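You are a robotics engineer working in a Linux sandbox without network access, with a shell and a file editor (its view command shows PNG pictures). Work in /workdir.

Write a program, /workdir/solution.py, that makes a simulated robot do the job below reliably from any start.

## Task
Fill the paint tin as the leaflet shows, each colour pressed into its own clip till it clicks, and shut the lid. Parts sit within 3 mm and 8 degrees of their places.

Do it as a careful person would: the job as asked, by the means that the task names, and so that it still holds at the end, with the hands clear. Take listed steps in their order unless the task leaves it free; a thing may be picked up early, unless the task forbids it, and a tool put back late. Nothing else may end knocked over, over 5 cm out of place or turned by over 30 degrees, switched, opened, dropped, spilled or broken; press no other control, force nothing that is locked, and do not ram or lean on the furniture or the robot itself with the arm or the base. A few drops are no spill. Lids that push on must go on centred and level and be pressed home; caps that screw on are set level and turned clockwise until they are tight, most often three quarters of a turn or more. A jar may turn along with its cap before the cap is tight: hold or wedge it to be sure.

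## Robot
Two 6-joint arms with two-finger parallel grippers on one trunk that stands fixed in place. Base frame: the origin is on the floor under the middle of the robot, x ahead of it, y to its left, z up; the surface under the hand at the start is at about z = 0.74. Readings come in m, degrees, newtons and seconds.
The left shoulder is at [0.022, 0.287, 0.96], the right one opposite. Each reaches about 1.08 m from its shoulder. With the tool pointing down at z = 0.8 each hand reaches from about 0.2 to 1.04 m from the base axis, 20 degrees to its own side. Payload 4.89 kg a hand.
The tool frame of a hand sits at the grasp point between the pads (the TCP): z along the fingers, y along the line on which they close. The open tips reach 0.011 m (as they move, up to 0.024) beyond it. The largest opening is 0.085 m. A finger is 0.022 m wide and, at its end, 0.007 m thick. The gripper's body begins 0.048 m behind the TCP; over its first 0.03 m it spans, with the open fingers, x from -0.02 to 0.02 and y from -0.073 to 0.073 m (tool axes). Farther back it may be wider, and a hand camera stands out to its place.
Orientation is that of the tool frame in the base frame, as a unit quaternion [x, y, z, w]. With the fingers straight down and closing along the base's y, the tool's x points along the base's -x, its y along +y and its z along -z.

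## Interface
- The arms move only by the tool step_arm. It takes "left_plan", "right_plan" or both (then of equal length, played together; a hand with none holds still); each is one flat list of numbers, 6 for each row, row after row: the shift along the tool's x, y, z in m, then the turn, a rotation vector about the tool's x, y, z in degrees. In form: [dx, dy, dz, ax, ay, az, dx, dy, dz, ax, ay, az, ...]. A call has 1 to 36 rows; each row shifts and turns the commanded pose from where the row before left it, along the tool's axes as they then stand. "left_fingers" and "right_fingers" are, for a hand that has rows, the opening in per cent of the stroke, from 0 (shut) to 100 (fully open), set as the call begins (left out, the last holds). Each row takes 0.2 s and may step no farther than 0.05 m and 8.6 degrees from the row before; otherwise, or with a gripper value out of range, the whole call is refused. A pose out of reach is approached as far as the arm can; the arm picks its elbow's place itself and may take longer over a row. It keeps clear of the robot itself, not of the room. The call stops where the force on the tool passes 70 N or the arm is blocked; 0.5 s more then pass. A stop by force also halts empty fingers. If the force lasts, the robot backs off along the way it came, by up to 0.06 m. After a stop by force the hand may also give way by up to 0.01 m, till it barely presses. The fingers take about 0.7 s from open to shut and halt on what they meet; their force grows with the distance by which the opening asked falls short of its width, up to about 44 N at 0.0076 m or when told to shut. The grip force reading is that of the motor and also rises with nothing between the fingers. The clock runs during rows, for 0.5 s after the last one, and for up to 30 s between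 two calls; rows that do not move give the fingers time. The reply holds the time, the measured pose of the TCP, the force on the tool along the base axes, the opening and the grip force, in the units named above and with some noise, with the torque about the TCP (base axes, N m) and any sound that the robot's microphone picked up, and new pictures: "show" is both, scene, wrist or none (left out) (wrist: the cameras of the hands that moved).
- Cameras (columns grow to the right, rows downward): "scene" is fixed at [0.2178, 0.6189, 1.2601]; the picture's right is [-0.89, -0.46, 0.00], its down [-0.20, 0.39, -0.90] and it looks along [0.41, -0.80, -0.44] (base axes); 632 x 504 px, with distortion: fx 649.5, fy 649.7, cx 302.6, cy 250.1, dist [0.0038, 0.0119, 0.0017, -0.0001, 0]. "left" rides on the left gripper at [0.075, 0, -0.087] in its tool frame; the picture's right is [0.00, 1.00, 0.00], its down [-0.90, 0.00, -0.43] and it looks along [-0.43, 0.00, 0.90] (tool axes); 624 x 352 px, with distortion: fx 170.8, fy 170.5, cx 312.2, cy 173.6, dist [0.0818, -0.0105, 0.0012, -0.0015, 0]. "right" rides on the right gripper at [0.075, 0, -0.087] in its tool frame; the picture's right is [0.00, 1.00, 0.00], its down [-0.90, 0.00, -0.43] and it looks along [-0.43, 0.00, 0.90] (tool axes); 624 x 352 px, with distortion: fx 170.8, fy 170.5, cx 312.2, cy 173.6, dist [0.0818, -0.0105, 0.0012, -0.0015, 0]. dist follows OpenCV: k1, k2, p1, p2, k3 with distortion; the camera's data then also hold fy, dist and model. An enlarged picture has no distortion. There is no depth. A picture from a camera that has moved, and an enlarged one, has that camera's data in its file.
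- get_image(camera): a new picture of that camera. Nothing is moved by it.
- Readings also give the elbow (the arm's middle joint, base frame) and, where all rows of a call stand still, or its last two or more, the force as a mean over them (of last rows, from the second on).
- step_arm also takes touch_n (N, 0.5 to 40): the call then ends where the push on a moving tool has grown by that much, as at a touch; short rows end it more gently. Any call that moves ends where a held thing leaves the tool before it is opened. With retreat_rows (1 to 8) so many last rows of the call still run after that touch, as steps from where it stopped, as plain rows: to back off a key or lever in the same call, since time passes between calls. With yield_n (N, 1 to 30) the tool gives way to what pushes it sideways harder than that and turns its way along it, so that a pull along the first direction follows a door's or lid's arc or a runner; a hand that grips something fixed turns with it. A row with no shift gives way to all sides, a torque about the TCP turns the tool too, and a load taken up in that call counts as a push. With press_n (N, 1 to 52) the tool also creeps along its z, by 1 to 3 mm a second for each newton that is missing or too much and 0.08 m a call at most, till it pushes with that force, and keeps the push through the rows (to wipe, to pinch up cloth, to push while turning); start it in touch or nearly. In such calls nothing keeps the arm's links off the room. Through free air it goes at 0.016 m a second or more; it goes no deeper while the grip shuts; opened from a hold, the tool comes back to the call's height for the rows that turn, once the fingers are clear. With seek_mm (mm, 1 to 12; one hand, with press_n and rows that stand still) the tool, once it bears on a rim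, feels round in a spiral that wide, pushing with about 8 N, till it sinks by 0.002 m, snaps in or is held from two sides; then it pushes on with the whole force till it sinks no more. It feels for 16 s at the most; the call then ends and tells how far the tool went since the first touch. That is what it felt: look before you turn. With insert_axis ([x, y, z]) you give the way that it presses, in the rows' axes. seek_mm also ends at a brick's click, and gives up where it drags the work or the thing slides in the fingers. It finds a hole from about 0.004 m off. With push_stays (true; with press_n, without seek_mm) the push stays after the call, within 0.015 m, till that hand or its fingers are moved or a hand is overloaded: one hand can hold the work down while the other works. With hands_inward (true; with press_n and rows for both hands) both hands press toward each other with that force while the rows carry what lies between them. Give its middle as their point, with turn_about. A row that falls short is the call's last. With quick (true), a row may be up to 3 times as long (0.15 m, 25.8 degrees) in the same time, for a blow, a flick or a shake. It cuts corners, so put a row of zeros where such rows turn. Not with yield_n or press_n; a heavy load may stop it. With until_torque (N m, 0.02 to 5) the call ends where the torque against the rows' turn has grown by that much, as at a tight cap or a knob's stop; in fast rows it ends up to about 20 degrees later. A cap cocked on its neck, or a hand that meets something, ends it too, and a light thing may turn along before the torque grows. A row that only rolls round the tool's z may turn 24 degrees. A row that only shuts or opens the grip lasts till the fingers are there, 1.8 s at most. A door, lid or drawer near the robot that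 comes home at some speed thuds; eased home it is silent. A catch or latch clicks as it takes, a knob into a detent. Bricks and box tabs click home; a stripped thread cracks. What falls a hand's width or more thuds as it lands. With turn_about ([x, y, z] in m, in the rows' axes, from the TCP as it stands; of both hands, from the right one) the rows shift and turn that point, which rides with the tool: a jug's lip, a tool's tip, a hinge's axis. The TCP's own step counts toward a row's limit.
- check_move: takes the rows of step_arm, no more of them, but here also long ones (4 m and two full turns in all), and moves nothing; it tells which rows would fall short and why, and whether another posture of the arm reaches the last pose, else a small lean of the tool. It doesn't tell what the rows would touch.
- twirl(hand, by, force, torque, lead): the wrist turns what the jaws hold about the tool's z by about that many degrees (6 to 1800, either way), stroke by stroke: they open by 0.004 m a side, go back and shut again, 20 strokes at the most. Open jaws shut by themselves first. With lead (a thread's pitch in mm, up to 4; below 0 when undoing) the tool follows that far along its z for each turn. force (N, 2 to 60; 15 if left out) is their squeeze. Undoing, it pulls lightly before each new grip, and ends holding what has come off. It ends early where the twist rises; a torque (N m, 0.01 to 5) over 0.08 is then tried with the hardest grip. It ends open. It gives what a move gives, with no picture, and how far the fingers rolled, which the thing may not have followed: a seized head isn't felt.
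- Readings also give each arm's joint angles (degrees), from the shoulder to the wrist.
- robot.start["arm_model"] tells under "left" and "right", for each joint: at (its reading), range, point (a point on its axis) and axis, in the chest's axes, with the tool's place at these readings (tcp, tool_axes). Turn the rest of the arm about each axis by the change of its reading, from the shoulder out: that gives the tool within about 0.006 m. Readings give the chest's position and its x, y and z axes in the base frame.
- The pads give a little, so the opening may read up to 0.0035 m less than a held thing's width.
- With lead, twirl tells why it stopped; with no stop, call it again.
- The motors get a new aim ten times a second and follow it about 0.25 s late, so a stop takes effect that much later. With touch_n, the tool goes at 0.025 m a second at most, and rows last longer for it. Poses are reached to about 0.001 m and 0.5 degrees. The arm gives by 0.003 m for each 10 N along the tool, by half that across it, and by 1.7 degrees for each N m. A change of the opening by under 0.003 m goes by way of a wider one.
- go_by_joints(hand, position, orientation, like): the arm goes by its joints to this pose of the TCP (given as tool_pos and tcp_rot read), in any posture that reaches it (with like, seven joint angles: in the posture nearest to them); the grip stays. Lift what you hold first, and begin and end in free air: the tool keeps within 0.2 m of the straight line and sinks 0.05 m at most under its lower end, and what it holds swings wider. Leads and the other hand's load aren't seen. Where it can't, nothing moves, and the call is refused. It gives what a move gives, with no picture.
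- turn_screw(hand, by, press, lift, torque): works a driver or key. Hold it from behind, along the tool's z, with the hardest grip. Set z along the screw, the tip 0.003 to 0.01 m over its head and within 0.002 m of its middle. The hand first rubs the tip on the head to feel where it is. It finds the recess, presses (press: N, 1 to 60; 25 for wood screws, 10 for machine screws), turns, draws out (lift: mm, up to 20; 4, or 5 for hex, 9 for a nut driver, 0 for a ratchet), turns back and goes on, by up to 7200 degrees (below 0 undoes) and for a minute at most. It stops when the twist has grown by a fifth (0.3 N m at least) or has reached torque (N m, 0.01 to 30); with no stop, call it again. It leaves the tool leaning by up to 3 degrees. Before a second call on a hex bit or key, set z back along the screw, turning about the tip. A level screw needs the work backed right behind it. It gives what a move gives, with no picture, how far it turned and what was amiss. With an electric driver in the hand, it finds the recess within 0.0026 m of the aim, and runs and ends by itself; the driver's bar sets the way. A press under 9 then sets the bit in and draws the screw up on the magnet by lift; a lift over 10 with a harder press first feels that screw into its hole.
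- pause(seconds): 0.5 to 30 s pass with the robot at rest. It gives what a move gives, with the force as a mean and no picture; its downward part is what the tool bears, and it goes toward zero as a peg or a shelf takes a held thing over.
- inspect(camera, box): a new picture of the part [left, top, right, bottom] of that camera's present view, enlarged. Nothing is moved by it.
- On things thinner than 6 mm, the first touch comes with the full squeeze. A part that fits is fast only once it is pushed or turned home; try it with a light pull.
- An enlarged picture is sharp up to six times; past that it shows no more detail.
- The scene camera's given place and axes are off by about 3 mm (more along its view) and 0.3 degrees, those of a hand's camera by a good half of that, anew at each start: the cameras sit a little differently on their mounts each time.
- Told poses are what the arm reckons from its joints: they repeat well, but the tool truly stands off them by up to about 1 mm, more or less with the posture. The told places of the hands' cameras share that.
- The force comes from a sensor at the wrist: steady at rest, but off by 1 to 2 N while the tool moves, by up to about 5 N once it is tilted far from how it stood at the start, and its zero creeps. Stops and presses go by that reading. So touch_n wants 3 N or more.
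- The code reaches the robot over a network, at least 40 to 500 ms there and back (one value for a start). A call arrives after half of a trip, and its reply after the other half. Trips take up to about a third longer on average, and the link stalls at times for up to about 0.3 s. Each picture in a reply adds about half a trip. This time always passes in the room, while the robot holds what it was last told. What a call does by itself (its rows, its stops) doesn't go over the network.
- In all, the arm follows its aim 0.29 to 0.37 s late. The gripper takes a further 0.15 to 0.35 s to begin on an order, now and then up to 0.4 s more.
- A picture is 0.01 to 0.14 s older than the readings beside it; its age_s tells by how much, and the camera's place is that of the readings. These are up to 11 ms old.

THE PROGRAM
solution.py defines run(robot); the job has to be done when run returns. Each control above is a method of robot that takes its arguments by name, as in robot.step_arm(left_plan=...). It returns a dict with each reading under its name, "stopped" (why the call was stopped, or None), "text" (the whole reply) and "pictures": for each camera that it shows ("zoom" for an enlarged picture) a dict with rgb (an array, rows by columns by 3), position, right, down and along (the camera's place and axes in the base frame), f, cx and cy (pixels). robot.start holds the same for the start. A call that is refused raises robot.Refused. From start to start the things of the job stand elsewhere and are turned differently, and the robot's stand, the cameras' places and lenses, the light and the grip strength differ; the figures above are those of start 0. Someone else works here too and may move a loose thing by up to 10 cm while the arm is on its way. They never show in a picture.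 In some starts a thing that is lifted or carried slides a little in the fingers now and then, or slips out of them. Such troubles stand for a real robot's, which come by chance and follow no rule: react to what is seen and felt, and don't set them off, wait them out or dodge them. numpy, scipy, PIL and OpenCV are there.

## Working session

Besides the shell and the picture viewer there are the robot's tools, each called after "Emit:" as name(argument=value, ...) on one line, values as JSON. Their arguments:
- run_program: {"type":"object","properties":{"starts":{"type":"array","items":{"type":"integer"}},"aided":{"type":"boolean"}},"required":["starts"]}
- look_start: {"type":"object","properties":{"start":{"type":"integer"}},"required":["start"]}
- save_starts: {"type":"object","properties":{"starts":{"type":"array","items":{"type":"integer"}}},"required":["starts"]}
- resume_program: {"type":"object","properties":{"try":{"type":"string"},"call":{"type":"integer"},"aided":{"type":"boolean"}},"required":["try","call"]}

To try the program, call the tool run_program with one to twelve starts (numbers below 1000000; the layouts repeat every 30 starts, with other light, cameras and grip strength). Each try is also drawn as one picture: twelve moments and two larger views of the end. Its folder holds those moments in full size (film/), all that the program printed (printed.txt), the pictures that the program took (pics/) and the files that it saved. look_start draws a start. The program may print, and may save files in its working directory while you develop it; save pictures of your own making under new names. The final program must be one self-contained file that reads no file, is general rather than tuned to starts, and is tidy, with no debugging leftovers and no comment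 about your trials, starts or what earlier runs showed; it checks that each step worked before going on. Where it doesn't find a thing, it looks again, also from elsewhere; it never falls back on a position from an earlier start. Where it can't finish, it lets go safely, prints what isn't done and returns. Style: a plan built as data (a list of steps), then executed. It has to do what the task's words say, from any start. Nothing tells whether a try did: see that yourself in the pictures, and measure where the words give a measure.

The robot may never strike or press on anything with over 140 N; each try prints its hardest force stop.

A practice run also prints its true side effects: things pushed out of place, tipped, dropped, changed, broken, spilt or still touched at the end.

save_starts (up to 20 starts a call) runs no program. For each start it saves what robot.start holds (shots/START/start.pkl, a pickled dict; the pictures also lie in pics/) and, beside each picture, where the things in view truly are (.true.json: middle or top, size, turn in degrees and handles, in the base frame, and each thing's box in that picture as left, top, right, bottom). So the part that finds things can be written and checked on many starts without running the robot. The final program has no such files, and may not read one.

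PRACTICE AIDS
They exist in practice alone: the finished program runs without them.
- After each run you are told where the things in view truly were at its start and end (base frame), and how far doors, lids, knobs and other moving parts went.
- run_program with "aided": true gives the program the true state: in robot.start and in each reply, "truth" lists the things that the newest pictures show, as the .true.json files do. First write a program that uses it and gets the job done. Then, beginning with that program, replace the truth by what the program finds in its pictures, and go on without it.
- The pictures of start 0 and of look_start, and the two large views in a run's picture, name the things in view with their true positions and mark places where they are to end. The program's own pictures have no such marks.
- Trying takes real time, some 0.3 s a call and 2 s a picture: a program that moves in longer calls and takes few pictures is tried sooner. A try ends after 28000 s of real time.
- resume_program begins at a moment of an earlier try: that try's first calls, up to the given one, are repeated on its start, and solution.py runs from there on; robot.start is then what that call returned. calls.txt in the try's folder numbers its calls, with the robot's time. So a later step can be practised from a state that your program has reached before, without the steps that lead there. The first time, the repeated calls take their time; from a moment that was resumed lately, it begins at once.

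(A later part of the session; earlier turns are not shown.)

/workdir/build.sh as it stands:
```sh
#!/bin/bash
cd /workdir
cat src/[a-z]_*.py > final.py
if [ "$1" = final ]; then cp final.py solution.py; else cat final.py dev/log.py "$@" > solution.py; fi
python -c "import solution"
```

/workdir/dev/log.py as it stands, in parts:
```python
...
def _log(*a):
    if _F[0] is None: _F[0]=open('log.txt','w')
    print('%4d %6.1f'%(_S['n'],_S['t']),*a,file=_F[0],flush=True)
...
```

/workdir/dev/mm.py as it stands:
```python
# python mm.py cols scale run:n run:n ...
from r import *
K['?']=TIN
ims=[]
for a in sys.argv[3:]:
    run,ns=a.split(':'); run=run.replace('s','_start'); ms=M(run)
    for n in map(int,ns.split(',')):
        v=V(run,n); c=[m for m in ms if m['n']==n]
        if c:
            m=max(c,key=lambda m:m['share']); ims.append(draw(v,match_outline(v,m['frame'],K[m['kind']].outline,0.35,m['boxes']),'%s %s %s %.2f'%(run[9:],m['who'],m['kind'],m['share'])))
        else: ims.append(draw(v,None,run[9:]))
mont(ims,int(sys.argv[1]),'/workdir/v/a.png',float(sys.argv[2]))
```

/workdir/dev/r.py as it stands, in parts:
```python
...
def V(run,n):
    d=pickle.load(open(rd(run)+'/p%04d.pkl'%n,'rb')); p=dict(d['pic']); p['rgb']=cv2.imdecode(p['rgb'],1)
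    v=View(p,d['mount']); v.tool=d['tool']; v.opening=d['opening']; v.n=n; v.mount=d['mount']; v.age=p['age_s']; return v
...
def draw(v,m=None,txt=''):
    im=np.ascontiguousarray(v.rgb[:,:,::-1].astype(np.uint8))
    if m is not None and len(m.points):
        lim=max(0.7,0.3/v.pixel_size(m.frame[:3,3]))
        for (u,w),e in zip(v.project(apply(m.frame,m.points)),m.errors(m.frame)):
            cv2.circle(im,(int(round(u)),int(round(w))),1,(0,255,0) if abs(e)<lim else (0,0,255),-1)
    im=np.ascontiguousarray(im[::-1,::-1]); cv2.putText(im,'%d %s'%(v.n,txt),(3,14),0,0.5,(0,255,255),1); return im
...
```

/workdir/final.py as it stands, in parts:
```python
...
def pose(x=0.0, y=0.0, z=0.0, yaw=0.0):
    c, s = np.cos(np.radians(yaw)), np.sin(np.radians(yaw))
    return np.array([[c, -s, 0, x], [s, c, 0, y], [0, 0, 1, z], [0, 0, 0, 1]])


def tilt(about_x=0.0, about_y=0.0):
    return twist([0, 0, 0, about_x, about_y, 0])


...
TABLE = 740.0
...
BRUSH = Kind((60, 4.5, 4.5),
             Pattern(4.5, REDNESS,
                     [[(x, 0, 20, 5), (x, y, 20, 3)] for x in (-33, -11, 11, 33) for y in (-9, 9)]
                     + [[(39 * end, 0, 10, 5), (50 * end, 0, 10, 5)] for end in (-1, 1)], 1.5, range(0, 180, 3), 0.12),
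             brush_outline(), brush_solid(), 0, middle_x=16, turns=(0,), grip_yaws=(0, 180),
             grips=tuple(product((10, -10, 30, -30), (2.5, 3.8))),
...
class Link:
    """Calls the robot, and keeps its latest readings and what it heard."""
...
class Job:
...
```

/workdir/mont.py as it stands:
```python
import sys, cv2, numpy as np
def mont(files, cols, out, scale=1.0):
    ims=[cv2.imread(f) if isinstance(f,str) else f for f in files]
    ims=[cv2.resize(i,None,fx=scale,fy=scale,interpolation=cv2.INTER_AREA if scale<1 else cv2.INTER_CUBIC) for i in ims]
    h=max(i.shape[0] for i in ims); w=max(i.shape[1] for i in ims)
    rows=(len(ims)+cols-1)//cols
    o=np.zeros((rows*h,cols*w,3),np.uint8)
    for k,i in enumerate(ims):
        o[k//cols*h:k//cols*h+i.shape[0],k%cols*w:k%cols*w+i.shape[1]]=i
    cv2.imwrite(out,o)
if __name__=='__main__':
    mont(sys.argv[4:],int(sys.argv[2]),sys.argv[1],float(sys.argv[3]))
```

View /workdir/runs/032_start184/film.png

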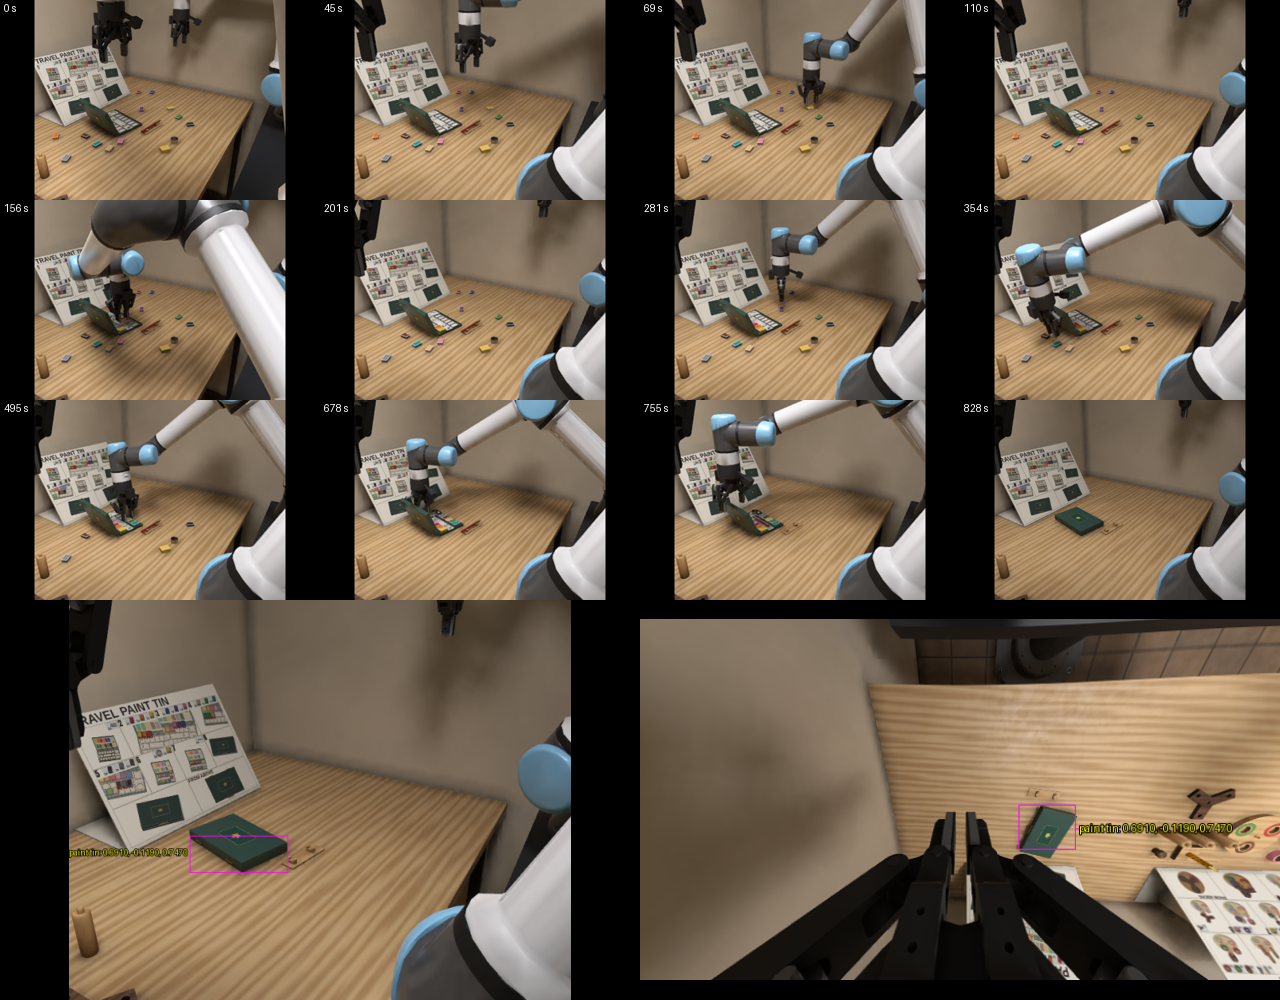

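```bash
cd /workdir/dev; python mm.py 2 1 032s184:348,367; tail -3 ../runs/032_start208/calls.txt; cat > ../solution.py <<'E'
def run(robot):
    r = robot.get_image(camera='scene')
    print(r.get('truth'))
E
```

```text
431 926.3 s step_arm
432 931.5 s step_arm
433 931.8 s get_image
```

View /workdir/v/a.png

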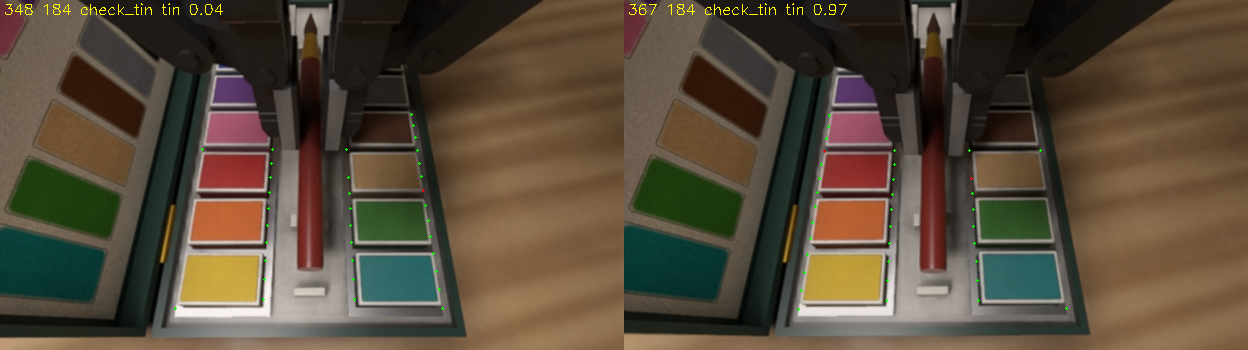

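Emit:
resume_program(try="032_start208", call=432, aided=true)

```text
start 208: the program ran to its end; ended at 932 s after 1 calls; force stops 0; side effects: none; picture: runs/033_start208/film.png
truly, at the start (base frame, m): paint tin middle [0.651, -0.077, 0.747], turned 5.0 degrees; travel brush middle [0.51, -0.154, 0.754], turned -91.0 degrees; dabbing pad middle [0.485, 0.118, 0.747], turned 29.0 degrees; water dipper middle [0.388, -0.137, 0.747], turned 65.0 degrees; watercolour block middle [0.448, -0.131, 0.746], turned 55.0 degrees; watercolour block middle [0.614, 0.047, 0.746], turned 95.0 degrees; watercolour block middle [0.517, -0.29, 0.746], turned -78.0 degrees; watercolour block middle [0.494, -0.043, 0.746], turned -37.0 degrees; watercolour block middle [0.694, 0.088, 0.746], turned 161.0 degrees; watercolour block middle [0.638, -0.414, 0.746], turned 89.0 degrees; watercolour block middle [0.392, -0.014, 0.746], turned -130.0 degrees; watercolour block middle [0.601, -0.345, 0.746], turned 34.0 degrees; watercolour block middle [0.572, -0.178, 0.746], turned 19.0 degrees; watercolour block middle [0.735, -0.372, 0.746], turned 168.0 degrees; watercolour block middle [0.707, 0.041, 0.746], turned 93.0 degrees; watercolour block middle [0.462, -0.239, 0.746], turned 135.0 degrees
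truly, at the end (base frame, m): paint tin middle [0.653, -0.075, 0.747], turned 6.0 degrees; travel brush middle [0.639, -0.076, 0.752], turned 6.0 degrees; dabbing pad middle [0.722, -0.037, 0.752], turned 6.0 degrees; water dipper middle [0.728, -0.098, 0.753], turned 54.0 degrees; watercolour block middle [0.576, -0.05, 0.752], turned -174.0 degrees; watercolour block middle [0.599, -0.048, 0.752], turned 6.0 degrees; watercolour block middle [0.621, -0.045, 0.752], turned -174.0 degrees; watercolour block middle [0.643, -0.043, 0.752], turned 6.0 degrees; watercolour block middle [0.666, -0.041, 0.752], turned -174.0 degrees; watercolour block middle [0.688, -0.038, 0.752], turned -174.0 degrees; watercolour block middle [0.583, -0.116, 0.752], turned -174.0 degrees; watercolour block middle [0.605, -0.113, 0.752], turned 5.0 degrees; watercolour block middle [0.628, -0.111, 0.752], turned 6.0 degrees; watercolour block middle [0.65, -0.109, 0.752], turned -174.0 degrees; watercolour block middle [0.672, -0.106, 0.752], turned -174.0 degrees; watercolour block middle [0.695, -0.104, 0.752], turned -174.0 degrees
[{'name': 'paint tin', 'centre': [0.653, -0.075, 0.747], 'size': [0.188, 0.116, 0.014], 'yaw': 6.0, 'tilt': 0, 'foot_top_z': [0.74, 0.754]}, {'name': 'travel brush', 'centre': [0.639, -0.076, 0.752], 'size': [0.12, 0.009, 0.009], 'yaw': 6.0, 'tilt': 11, 'foot_top_z': [0.747, 0.758]}, {'name': 'dabbing pad', 'centre': [0.722, -0.037, 0.752], 'size': [0.026, 0.034, 0.014], 'yaw': 6.0, 'tilt': 0, 'foot_top_z': [0.745, 0.759]}, {'name': 'water dipper', 'centre': [0.728, -0.098, 0.753], 'size': [0.028, 0.028, 0.015], 'yaw': 54.0, 'tilt': 0, 'foot_top_z': [0.745, 0.76]}, {'name': 'watercolour block', 'centre': [0.576, -0.05, 0.752], 'size': [0.019, 0.03, 0.012],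 'yaw': -174.0, 'tilt': 0, 'foot_top_z': [0.746, 0.758]}, {'name': 'watercolour block', 'centre': [0.599, -0.048, 0.752], 'size': [0.019, 0.03, 0.012], 'yaw': 6.0, 'tilt': 0, 'foot_top_z': [0.746, 0.758]}, {'name': 'watercolour block', 'centre': [0.621, -0.045, 0.752], 'size': [0.019, 0.03, 0.012], 'yaw': -174.0, 'tilt': 0, 'foot_top_z': [0.746, 0.758]}, {'name': 'watercolour block', 'centre': [0.643, -0.043, 0.752], 'size': [0.019, 0.03, 0.012], 'yaw': 6.0, 'tilt': 0, 'foot_top_z': [0.746, 0.758]}, {'name': 'watercolour block', 'centre': [0.666, -0.041, 0.752], 'size': [0.019, 0.03, 0.012], 'yaw': -174.0, 'tilt': 0, 'foot_top_z': [0.746, 0.758]}, {'name': 'watercolour block', 'centre': [0.688, -0.038, 0.752], 'size': [0.019, 0.03, 0.012], 'yaw': -174.0, 'tilt': 0, 'foot_top_z': [0.746, 0.758]}, {'name': 'watercolour block', 'centre': [0.583, -0.116, 0.752], 'size': [0.019, 0.03, 0.012], 'yaw': -174.0, 'tilt': 0, 'foot_top_z': [0.746, 0.758]}, {'name': 'watercolour block', 'centre': [0.605, -0.113, 0.752], 'size': [0.019, 0.03, 0.012], 'yaw': 5.0, 'tilt': 0, 'foot_top_z': [0.746, 0.758]}, {'name': 'watercolour block', 'centre': [0.628, -0.111, 0.752], 'size': [0.019, 0.03, 0.012], 'yaw': 6.0, 'tilt': 0, 'foot_top_z': [0.746, 0.758]}, {'name': 'watercolour block', 'centre': [0.65, -0.109, 0.752], 'size': [0.019, 0.03, 0.012], 'yaw': -174.0, 'tilt': 0, 'foot_top_z': [0.746, 0.758]}, {'name': 'watercolour block', 'centre': [0.672, -0.106, 0.752], 'size': [0.019, 0.03, 0.012], 'yaw': -174.0, 'tilt': 0, 'foot_top_z': [0.746, 0.758]}, {'name': 'watercolour block', 'centre': [0.695, -0.104, 0.752], 'size': [0.019, 0.03, 0.012], 'yaw': -174.0, 'tilt': 0, 'foot_top_z': [0.746, 0.758]}]
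```

```bash
cd /workdir; ./build.sh final; cd dev; cat r.py; nproc
```

```text
import sys,pickle,glob; sys.path.insert(0,'/workdir'); sys.path.insert(0,'/workdir/dev')
from final import *
from lay import truth
from mont import mont
np.set_printoptions(precision=2,suppress=True,linewidth=200)
K=dict(block=BLOCK,pad=PAD,dipper=DIPPER,brush=BRUSH,tin=TIN)
def rd(run): return sorted(glob.glob('/workdir/runs/%s'%run)+glob.glob('/workdir/runs/%s_*'%run))[-1]
def V(run,n):
    d=pickle.load(open(rd(run)+'/p%04d.pkl'%n,'rb')); p=dict(d['pic']); p['rgb']=cv2.imdecode(p['rgb'],1)
    v=View(p,d['mount']); v.tool=d['tool']; v.opening=d['opening']; v.n=n; v.mount=d['mount']; v.age=p['age_s']; return v
def M(run):
    out=[]
    with open(rd(run)+'/meas.pkl','rb') as f:
        while True:
            try: out.append(pickle.load(f))
            except EOFError: return out
def P(f): return np.r_[f[:3,3],yaw_of(f),lean_of(f)]
def draw(v,m=None,txt=''):
    im=np.ascontiguousarray(v.rgb[:,:,::-1].astype(np.uint8))
    if m is not None and len(m.points):
        lim=max(0.7,0.3/v.pixel_size(m.frame[:3,3]))
        for (u,w),e in zip(v.project(apply(m.frame,m.points)),m.errors(m.frame)):
            cv2.circle(im,(int(round(u)),int(round(w))),1,(0,255,0) if abs(e)<lim else (0,0,255),-1)
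    im=np.ascontiguousarray(im[::-1,::-1]); cv2.putText(im,'%d %s'%(v.n,txt),(3,14),0,0.5,(0,255,255),1); return im
if __name__=='__main__':
    run=sys.argv[1]; ms=M(run); ims=[]
    for n in map(int,sys.argv[4:]):
        v=V(run,n); c=[m for m in ms if m['n']==n]
        if c:
            m=max(c,key=lambda m:m['share']); ims.append(draw(v,match_outline(v,m['frame'],K[m['kind']].outline,0.35,m['boxes']),'%s %s %.2f'%(m['who'],m['kind'],m['share'])))
        else: ims.append(draw(v))
    mont(ims,int(sys.argv[2]),'/workdir/v/a.png',float(sys.argv[3]))
2
```

```bash
cd /workdir; cat > dev/e13.py <<'E'

_call2=Link.call
_last=[None]
def _c2(self,control,**kw):
    r=_call2(self,control,**kw)
    b=[(t['centre'],t['yaw'],t['tilt'],t['foot_top_z']) for t in (r.get('truth') or []) if t['name']=='travel brush']
    if b and b!=_last[0]:
        _log('BRUSH',control,b,r.get('right_opening'),r.get('right_tool_pos')); _last[0]=b
    return r
Link.call=_c2
PLAN=[p for p in PLAN if p[0].startswith('find') or 'brush' in p[0] or 'lid' in p[0]]
_run=run
def run(robot):
    _run(robot)
    r=robot.get_image(camera='scene')
    print([(t['centre'],t['yaw'],t['tilt'],t['foot_top_z']) for t in r['truth'] if t['name']=='travel brush'])
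E
./build.sh dev/e13.py
```

```text
(no output)
```

Emit:
run_program(starts=[208,181,183,198], aided=true)

```text
start 208: the program ran to its end; ended at 139 s after 63 calls; force stops 0; side effects: none; picture: runs/034_start208/film.png
truly, at the start (base frame, m): paint tin middle [0.651, -0.077, 0.747], turned 5.0 degrees; travel brush middle [0.51, -0.154, 0.754], turned -91.0 degrees; dabbing pad middle [0.485, 0.118, 0.747], turned 29.0 degrees; water dipper middle [0.388, -0.137, 0.747], turned 65.0 degrees; watercolour block middle [0.448, -0.131, 0.746], turned 55.0 degrees; watercolour block middle [0.614, 0.047, 0.746], turned 95.0 degrees; watercolour block middle [0.517, -0.29, 0.746], turned -78.0 degrees; watercolour block middle [0.494, -0.043, 0.746], turned -37.0 degrees; watercolour block middle [0.694, 0.088, 0.746], turned 161.0 degrees; watercolour block middle [0.638, -0.414, 0.746], turned 89.0 degrees; watercolour block middle [0.392, -0.014, 0.746], turned -130.0 degrees; watercolour block middle [0.601, -0.345, 0.746], turned 34.0 degrees; watercolour block middle [0.572, -0.178, 0.746], turned 19.0 degrees; watercolour block middle [0.735, -0.372, 0.746], turned 168.0 degrees; watercolour block middle [0.707, 0.041, 0.746], turned 93.0 degrees; watercolour block middle [0.462, -0.239, 0.746], turned 135.0 degrees
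truly, at the end (base frame, m): paint tin middle [0.651, -0.077, 0.747], turned 5.0 degrees; travel brush middle [0.637, -0.078, 0.752], turned 4.0 degrees; dabbing pad middle [0.485, 0.118, 0.747], turned 29.0 degrees; water dipper middle [0.388, -0.137, 0.747], turned 65.0 degrees; watercolour block middle [0.448, -0.131, 0.746], turned 55.0 degrees; watercolour block middle [0.614, 0.047, 0.746], turned 95.0 degrees; watercolour block middle [0.517, -0.29, 0.746], turned -78.0 degrees; watercolour block middle [0.494, -0.043, 0.746], turned -37.0 degrees; watercolour block middle [0.694, 0.088, 0.746], turned 161.0 degrees; watercolour block middle [0.638, -0.414, 0.746], turned 89.0 degrees; watercolour block middle [0.392, -0.014, 0.746], turned -130.0 degrees; watercolour block middle [0.601, -0.345, 0.746], turned 34.0 degrees; watercolour block middle [0.572, -0.178, 0.746], turned 19.0 degrees; watercolour block middle [0.735, -0.372, 0.746], turned 168.0 degrees; watercolour block middle [0.707, 0.041, 0.746], turned 93.0 degrees; watercolour block middle [0.462, -0.239, 0.746], turned 135.0 degrees
The tin is filled and shut.
[([0.637, -0.078, 0.752], 4.0, 11, [0.747, 0.758])]

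start 181: the program ran to its end; ended at 120 s after 64 calls; force stops 0; side effects: none; picture: runs/034_start181/film.png
truly, at the start (base frame, m): paint tin middle [0.654, -0.13, 0.747], turned -89.0 degrees; travel brush middle [0.507, -0.115, 0.754], turned -90.0 degrees; dabbing pad middle [0.424, -0.176, 0.747], turned 101.0 degrees; water dipper middle [0.485, 0.0, 0.747], turned 139.0 degrees; watercolour block middle [0.553, -0.021, 0.746], turned 0.0 degrees; watercolour block middle [0.549, 0.092, 0.746], turned 76.0 degrees; watercolour block middle [0.701, -0.375, 0.746], turned -3.0 degrees; watercolour block middle [0.562, -0.212, 0.746], turned 16.0 degrees; watercolour block middle [0.362, -0.026, 0.746], turned -86.0 degrees; watercolour block middle [0.683, -0.295, 0.746], turned -78.0 degrees; watercolour block middle [0.678, 0.072, 0.746], turned -90.0 degrees; watercolour block middle [0.572, -0.282, 0.746], turned -113.0 degrees; watercolour block middle [0.696, 0.001, 0.746], turned -83.0 degrees; watercolour block middle [0.496, -0.221, 0.746], turned 14.0 degrees; watercolour block middle [0.412, -0.114, 0.746], turned -78.0 degrees; watercolour block middle [0.448, -0.292, 0.746], turned 136.0 degrees
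truly, at the end (base frame, m): paint tin middle [0.654, -0.13, 0.747], turned -89.0 degrees; travel brush middle [0.654, -0.115, 0.752], turned -89.0 degrees; dabbing pad middle [0.424, -0.176, 0.747], turned 101.0 degrees; water dipper middle [0.485, 0.0, 0.747], turned 139.0 degrees; watercolour block middle [0.553, -0.021, 0.746], turned 0.0 degrees; watercolour block middle [0.549, 0.092, 0.746], turned 76.0 degrees; watercolour block middle [0.701, -0.375, 0.746], turned -3.0 degrees; watercolour block middle [0.562, -0.212, 0.746], turned 16.0 degrees; watercolour block middle [0.362, -0.026, 0.746], turned -86.0 degrees; watercolour block middle [0.683, -0.295, 0.746], turned -78.0 degrees; watercolour block middle [0.678, 0.072, 0.746], turned -90.0 degrees; watercolour block middle [0.572, -0.282, 0.746], turned -113.0 degrees; watercolour block middle [0.696, 0.001, 0.746], turned -83.0 degrees; watercolour block middle [0.496, -0.221, 0.746], turned 14.0 degrees; watercolour block middle [0.412, -0.114, 0.746], turned -78.0 degrees; watercolour block middle [0.448, -0.292, 0.746], turned 136.0 degrees
The tin is filled and shut.
[([0.654, -0.115, 0.752], -89.0, 11, [0.747, 0.758])]

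start 183: the program ran to its end; ended at 180 s after 79 calls; force stops 0; side effects: none; picture: runs/034_start183/film.png
truly, at the start (base frame, m): paint tin middle [0.663, -0.186, 0.747], turned 89.0 degrees; travel brush middle [0.559, -0.127, 0.754], turned -89.0 degrees; dabbing pad middle [0.624, -0.028, 0.747], turned 164.0 degrees; water dipper middle [0.811, -0.378, 0.747], turned -115.0 degrees; watercolour block middle [0.481, -0.273, 0.746], turned 84.0 degrees; watercolour block middle [0.684, 0.118, 0.746], turned -43.0 degrees; watercolour block middle [0.803, -0.248, 0.746], turned -85.0 degrees; watercolour block middle [0.488, 0.112, 0.746], turned 135.0 degrees; watercolour block middle [0.803, 0.11, 0.746], turned 143.0 degrees; watercolour block middle [0.625, -0.317, 0.746], turned 106.0 degrees; watercolour block middle [0.647, 0.187, 0.746], turned -27.0 degrees; watercolour block middle [0.564, -0.281, 0.746], turned 54.0 degrees; watercolour block middle [0.55, -0.02, 0.746], turned 5.0 degrees; watercolour block middle [0.43, -0.27, 0.746], turned -92.0 degrees; watercolour block middle [0.602, 0.05, 0.746], turned 24.0 degrees; watercolour block middle [0.805, -0.063, 0.746], turned -129.0 degrees
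truly, at the end (base frame, m): paint tin middle [0.663, -0.186, 0.747], turned 89.0 degrees; travel brush middle [0.662, -0.201, 0.752], turned 89.0 degrees; dabbing pad middle [0.624, -0.028, 0.747], turned 164.0 degrees; water dipper middle [0.811, -0.378, 0.747], turned -115.0 degrees; watercolour block middle [0.481, -0.273, 0.746], turned 84.0 degrees; watercolour block middle [0.684, 0.118, 0.746], turned -43.0 degrees; watercolour block middle [0.803, -0.248, 0.746], turned -85.0 degrees; watercolour block middle [0.488, 0.112, 0.746], turned 135.0 degrees; watercolour block middle [0.803, 0.11, 0.746], turned 143.0 degrees; watercolour block middle [0.625, -0.317, 0.746], turned 106.0 degrees; watercolour block middle [0.647, 0.187, 0.746], turned -27.0 degrees; watercolour block middle [0.564, -0.281, 0.746], turned 54.0 degrees; watercolour block middle [0.55, -0.02, 0.746], turned 5.0 degrees; watercolour block middle [0.43, -0.27, 0.746], turned -92.0 degrees; watercolour block middle [0.602, 0.05, 0.746], turned 24.0 degrees; watercolour block middle [0.805, -0.063, 0.746], turned -129.0 degrees
The tin is filled and shut.
[([0.662, -0.201, 0.752], 89.0, 34, [0.746, 0.759])]

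start 198: the program ran to its end; ended at 121 s after 63 calls; force stops 0; side effects: none; picture: runs/034_start198/film.png
truly, at the start (base frame, m): paint tin middle [0.746, -0.056, 0.747], turned -15.0 degrees; travel brush middle [0.603, -0.129, 0.754], turned -98.0 degrees; dabbing pad middle [0.623, 0.121, 0.747], turned 152.0 degrees; water dipper middle [0.443, -0.149, 0.747], turned -166.0 degrees; watercolour block middle [0.629, -0.367, 0.746], turned -7.0 degrees; watercolour block middle [0.772, 0.057, 0.746], turned -7.0 degrees; watercolour block middle [0.535, -0.311, 0.746], turned -103.0 degrees; watercolour block middle [0.817, 0.12, 0.746], turned 91.0 degrees; watercolour block middle [0.606, -0.027, 0.746], turned -82.0 degrees; watercolour block middle [0.67, -0.17, 0.746], turned 19.0 degrees; watercolour block middle [0.725, 0.195, 0.746], turned -98.0 degrees; watercolour block middle [0.825, -0.288, 0.746], turned -93.0 degrees; watercolour block middle [0.632, -0.251, 0.746], turned -130.0 degrees; watercolour block middle [0.744, -0.422, 0.746], turned -114.0 degrees; watercolour block middle [0.51, 0.023, 0.746], turned 178.0 degrees; watercolour block middle [0.486, -0.051, 0.746], turned -25.0 degrees
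truly, at the end (base frame, m): paint tin middle [0.746, -0.056, 0.747], turned -15.0 degrees; travel brush middle [0.732, -0.052, 0.752], turned -15.0 degrees; dabbing pad middle [0.623, 0.121, 0.747], turned 152.0 degrees; water dipper middle [0.443, -0.149, 0.747], turned -166.0 degrees; watercolour block middle [0.629, -0.367, 0.746], turned -7.0 degrees; watercolour block middle [0.772, 0.057, 0.746], turned -7.0 degrees; watercolour block middle [0.535, -0.311, 0.746], turned -103.0 degrees; watercolour block middle [0.817, 0.12, 0.746], turned 91.0 degrees; watercolour block middle [0.606, -0.027, 0.746], turned -82.0 degrees; watercolour block middle [0.67, -0.17, 0.746], turned 19.0 degrees; watercolour block middle [0.725, 0.195, 0.746], turned -98.0 degrees; watercolour block middle [0.825, -0.288, 0.746], turned -93.0 degrees; watercolour block middle [0.632, -0.251, 0.746], turned -130.0 degrees; watercolour block middle [0.744, -0.422, 0.746], turned -114.0 degrees; watercolour block middle [0.51, 0.023, 0.746], turned 178.0 degrees; watercolour block middle [0.486, -0.051, 0.746], turned -25.0 degrees
The tin is filled and shut.
[([0.732, -0.052, 0.752], -15.0, 11, [0.747, 0.758])]
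```

```bash
cd /workdir; for d in runs/034_*; do echo $d; grep -E "BRUSH|pick|press_home|home|set_down|swing|insert" $d/log.txt | cut -c1-150; done
```

```text
runs/034_start181
   1    3.7 BRUSH step_arm [([0.507, -0.115, 0.754], -90.0, 7, [0.749, 0.759])] 0.0853 [0.5221, -0.432, 1.0732]
  31   45.4 pick ('brush', 'right', 9.0, 'lean 0', True, 2, None) cpu 18
  37   58.2 BRUSH step_arm [([0.506, -0.115, 0.755], -90.0, 10, [0.749, 0.76])] 0.0088 [0.5063, -0.1086, 0.7769]
  39   60.1 BRUSH step_arm [([0.506, -0.115, 0.787], -90.0, 10, [0.781, 0.792])] 0.0088 [0.5065, -0.1082, 0.8088]
  39   60.1 insert cpu 18
  40   62.4 BRUSH step_arm [([0.654, -0.117, 0.777], -89.0, 10, [0.771, 0.782])] 0.0088 [0.6544, -0.11, 0.799]
  41   62.4 BRUSH inspect [([0.654, -0.117, 0.777], -89.0, 10, [0.772, 0.782])] None None
  43   64.3 BRUSH step_arm [([0.653, -0.116, 0.769], -89.0, 10, [0.764, 0.775])] 0.0088 [0.6531, -0.1091, 0.7917]
  43   64.3 press_home cpu 19
  44   65.3 BRUSH step_arm [([0.653, -0.116, 0.766], -89.0, 10, [0.76, 0.772])] 0.0088 [0.6531, -0.1094, 0.7882]
  45   67.0 BRUSH step_arm [([0.654, -0.116, 0.758], -89.0, 10, [0.753, 0.764])] 0.0088 [0.654, -0.1093, 0.7806]
  46   68.7 BRUSH step_arm [([0.654, -0.116, 0.755], -89.0, 10, [0.75, 0.761])] 0.0088 [0.6537, -0.1092, 0.7773]
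  46   68.7   home True [-0.05  0.03  2.53  0.41 -0.18  0.31]
  47   70.0 BRUSH step_arm [([0.654, -0.115, 0.752], -89.0, 11, [0.747, 0.758])] 0.0128 [0.6537, -0.1092, 0.7773]
  50   72.5 swing_lid 0 cpu 19
runs/034_start183
   1    3.8 BRUSH step_arm [([0.559, -0.127, 0.754], -89.0, 7, [0.749, 0.759])] 0.0853 [0.5989, -0.4224, 1.049]
  31   51.2 pick ('brush', 'right', 9.0, 'lean 20', False, 188, None) cpu 20
  38   74.0 BRUSH step_arm [([0.558, -0.127, 0.754], -89.0, 8, [0.749, 0.76])] 0.0086 [0.5574, -0.0751, 0.7782]
  40   76.4 BRUSH step_arm [([0.558, -0.116, 0.784], -89.0, 8, [0.779, 0.789])] 0.0086 [0.5574, -0.0638, 0.808]
  40   76.4 set_down cpu 21
  41   78.8 BRUSH step_arm [([0.476, -0.113, 0.776], -89.0, 8, [0.771, 0.781])] 0.0086 [0.4746, -0.0615, 0.8001]
  42   80.4 BRUSH step_arm [([0.476, -0.113, 0.757], -89.0, 8, [0.752, 0.762])] 0.0086 [0.4748, -0.0616, 0.781]
  43   84.0 BRUSH step_arm [([0.476, -0.113, 0.744], -89.0, 9, [0.739, 0.75])] 0.0086 [0.4749, -0.0614, 0.7682]
  44   85.5 BRUSH step_arm [([0.477, -0.113, 0.745], -89.0, 26, [0.739, 0.751])] 0.0187 [0.4749, -0.0614, 0.7682]
  45   87.5 pick ('brush', 'right', 9.0, 'lean 0', True, 15, None) cpu 21
  51  102.9 BRUSH step_arm [([0.477, -0.113, 0.745], -89.0, 31, [0.738, 0.751])] 0.0086 [0.4766, -0.1061, 0.7668]
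  53  105.4 BRUSH step_arm [([0.477, -0.113, 0.777], -89.0, 31, [0.771, 0.783])] 0.0086 [0.4764, -0.1062, 0.7992]
  53  105.4 insert cpu 21
  54  113.8 BRUSH step_arm [([0.67, 0.002, 0.777], 95.0, 31, [0.77, 0.783])] 0.0086 [0.6708, -0.0056, 0.799]
  55  117.4 BRUSH step_arm [([0.663, -0.2, 0.777], 88.0, 31, [0.771, 0.784])] 0.0086 [0.6626, -0.2067, 0.7994]
  57  117.4 BRUSH inspect [([0.663, -0.2, 0.777], 88.0, 31, [0.771, 0.783])] None None
  58  119.9 BRUSH step_arm [([0.663, -0.201, 0.769], 88.0, 31, [0.762, 0.775])] 0.0086 [0.6626, -0.2081, 0.7907]
  58  119.9 press_home cpu 22
  59  121.2 BRUSH step_arm [([0.662, -0.2, 0.765], 89.0, 31, [0.759, 0.771])] 0.0086 [0.6618, -0.2072, 0.7871]
  60  123.0 BRUSH step_arm [([0.663, -0.201, 0.757], 89.0, 31, [0.751, 0.764])] 0.0086 [0.6627, -0.2079, 0.7794]
  61  124.8 BRUSH step_arm [([0.663, -0.201, 0.755], 88.0, 31, [0.749, 0.761])] 0.0086 [0.6623, -0.2078, 0.7772]
  61  124.8   home True [-0.14 -0.25  3.23 -0.1   0.09 -0.23]
  62  126.3 BRUSH step_arm [([0.663, -0.201, 0.752], 89.0, 34, [0.746, 0.759])] 0.013 [0.6623, -0.2078, 0.7772]
  65  129.2 swing_lid 0 cpu 22
  71  159.6 BRUSH step_arm [([0.662, -0.201, 0.752], 89.0, 34, [0.746, 0.759])] 0.0439 [0.7193, -0.1886, 0.7778]
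runs/034_start198
   1    3.5 BRUSH step_arm [([0.603, -0.129, 0.754], -98.0, 7, [0.749, 0.759])] 0.0851 [0.5874, -0.4281, 1.0761]
  31   46.5 pick ('brush', 'right', 9.0, 'lean 0', True, 1, None) cpu 18
  37   60.7 BRUSH step_arm [([0.602, -0.129, 0.755], -97.0, 10, [0.749, 0.76])] 0.0088 [0.6025, -0.122, 0.7772]
  39   62.7 BRUSH step_arm [([0.602, -0.129, 0.786], -98.0, 10, [0.781, 0.792])] 0.0088 [0.6027, -0.1222, 0.8089]
  39   62.7 insert cpu 19
  40   66.9 BRUSH step_arm [([0.731, -0.051, 0.776], -16.0, 10, [0.771, 0.781])] 0.0088 [0.724, -0.0488, 0.7984]
  43   68.9 BRUSH step_arm [([0.732, -0.053, 0.768], -15.0, 10, [0.762, 0.773])] 0.0088 [0.7256, -0.0502, 0.7903]
  43   68.9 press_home cpu 19
  44   70.1 BRUSH step_arm [([0.732, -0.052, 0.765], -15.0, 10, [0.759, 0.77])] 0.0088 [0.7251, -0.0496, 0.7873]
  45   71.8 BRUSH step_arm [([0.732, -0.052, 0.757], -15.0, 10, [0.751, 0.762])] 0.0088 [0.7256, -0.0495, 0.7794]
  46   73.4 BRUSH step_arm [([0.732, -0.052, 0.755], -15.0, 10, [0.75, 0.76])] 0.0088 [0.7256, -0.0497, 0.7776]
  46   73.4   home True [ 0.29 -0.06  3.3   0.02 -0.01  0.06]
  47   75.2 BRUSH step_arm [([0.732, -0.052, 0.752], -15.0, 11, [0.747, 0.758])] 0.0129 [0.7255, -0.0497, 0.7777]
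  50   77.9 swing_lid 0 cpu 19
runs/034_start208
   1    4.3 BRUSH step_arm [([0.51, -0.154, 0.754], -91.0, 7, [0.749, 0.759])] 0.0851 [0.4027, -0.3901, 1.056]
  31   56.8 pick ('brush', 'right', 9.0, 'lean 0', True, 0, None) cpu 17
  37   72.8 BRUSH step_arm [([0.51, -0.154, 0.755], -90.0, 9, [0.749, 0.76])] 0.0087 [0.5109, -0.1475, 0.7765]
  39   75.4 BRUSH step_arm [([0.51, -0.154, 0.787], -90.0, 9, [0.781, 0.792])] 0.0087 [0.5109, -0.1472, 0.8082]
  39   75.4 insert cpu 17
  40   80.2 BRUSH step_arm [([0.637, -0.077, 0.777], 5.0, 9, [0.771, 0.782])] 0.0087 [0.6318, -0.0771, 0.7988]
  42   80.2 BRUSH inspect [([0.637, -0.077, 0.777], 5.0, 9, [0.772, 0.782])] None None
  43   83.1 BRUSH step_arm [([0.637, -0.078, 0.768], 5.0, 9, [0.763, 0.773])] 0.0087 [0.6316, -0.0785, 0.7901]
  43   83.1 press_home cpu 18
  44   84.5 BRUSH step_arm [([0.637, -0.078, 0.764], 5.0, 9, [0.759, 0.77])] 0.0087 [0.6315, -0.0784, 0.7863]
  45   86.5 BRUSH step_arm [([0.637, -0.078, 0.756], 5.0, 9, [0.751, 0.762])] 0.0087 [0.6315, -0.0786, 0.7786]
  46   88.3 BRUSH step_arm [([0.637, -0.078, 0.754], 4.0, 9, [0.748, 0.759])] 0.0087 [0.6316, -0.0783, 0.7759]
  46   88.3   home True [-0.19  0.51  2.57  0.41  0.01 -0.29]
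  47   90.4 BRUSH step_arm [([0.637, -0.078, 0.752], 4.0, 10, [0.747, 0.758])] 0.0127 [0.6315, -0.0783, 0.7759]
  50   93.6 swing_lid 0 cpu 18
  54  110.0 BRUSH step_arm [([0.637, -0.078, 0.752], 4.0, 11, [0.747, 0.758])] 0.0435 [0.6559, -0.1189, 0.8086]
```

```bash
cd /workdir; ./build.sh final; cd dev; for s in 181 198 208; do grep -E "confirm brush|shows_in_seat brush|check_tin" ../runs/034_start$s/log.txt | cut -c1-60; done; python - <<'E'
from r import *
ims=[]
for s,ns in (('181',(34,49)),('198',(34,49)),('208',(34,49))):
    for n in ns:
        try: ims.append(draw(V('034_start'+s,n)))
        except Exception as e: print(s,n,e)
mont(ims,2,'/workdir/v/a.png',1.0)
E
```

```text
  34   52.7     measure confirm brush q [1.   0.88] [506.5  
  41   62.4     measure check_tin tin q [0.98 0.97] [ 654.08
  41   62.4     measure check_tin tin q [0.98 0.97] [ 654.08
  50   72.5     measure shows_in_seat brush q [0.5  0.82] [6
  34   55.5     measure confirm brush q [1.   0.91] [ 604.07
  41   66.9     measure check_tin tin q [0.96 0.89] [745.75 
  41   66.9     measure check_tin tin q [0.96 0.89] [745.75 
  50   77.9     measure shows_in_seat brush q [1.   0.98] [7
  34   66.2     measure confirm brush q [1.   0.88] [ 511.2 
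  41   80.2     measure check_tin tin q [0.91 0.92] [652.63 
  41   80.2     measure check_tin tin q [0.91 0.88] [652.77 
  50   93.6     measure shows_in_seat brush q [1.   0.84] [6
181 49 [Errno 2] No such file or directory: '/workdir/runs/034_start181/p0049.pkl'
198 49 [Errno 2] No such file or directory: '/workdir/runs/034_start198/p0049.pkl'
208 49 [Errno 2] No such file or directory: '/workdir/runs/034_start208/p0049.pkl'
```

View /workdir/v/a.png

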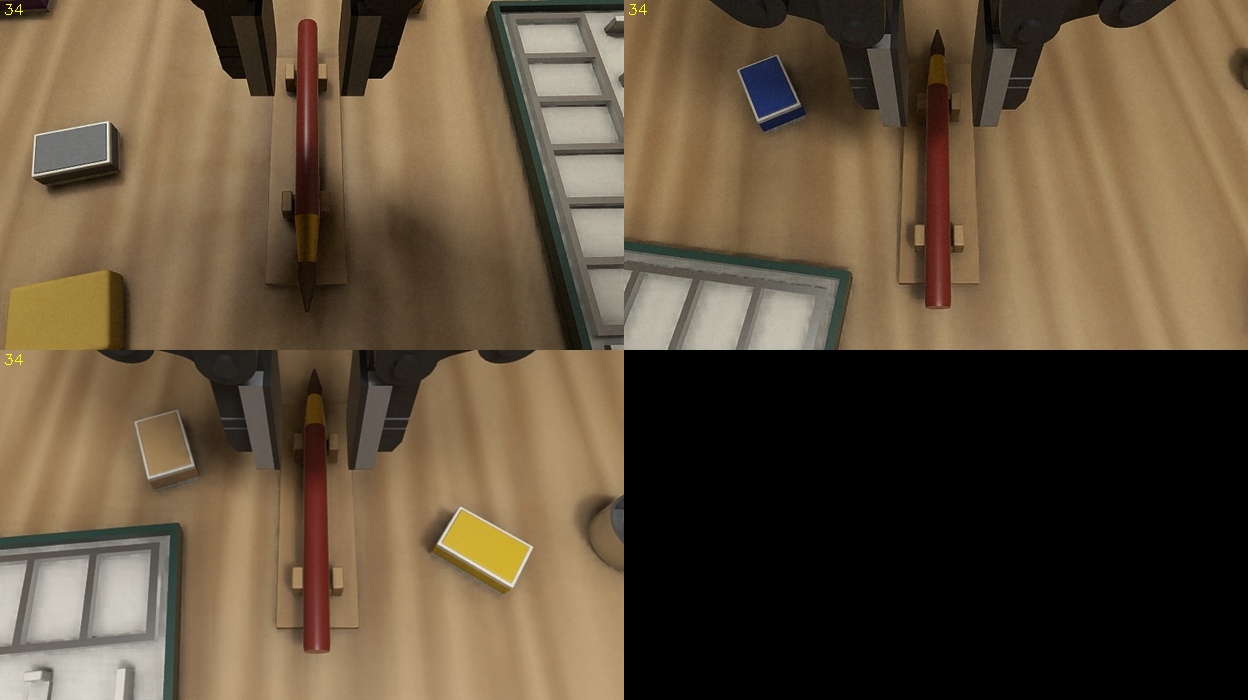

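```bash
cd /workdir; cat > dev/e14.py <<'E'

_conf=Job.confirm
def _cf(self,part,frame):
    f=_conf(self,part,frame)
    if part.kind is BRUSH: f=f@pose(z=4.5)@tilt(-5 if f[2,3]>TABLE+5 else -9)@pose(z=-4.5)
    return f
Job.confirm=_cf
_lp=list_parts
def list_parts():
    p=_lp(); p['brush'].seat=p['brush'].seat@pose(y=0.7); return p
E
./build.sh dev/e13.py dev/e14.py
```

```text
(no output)
```

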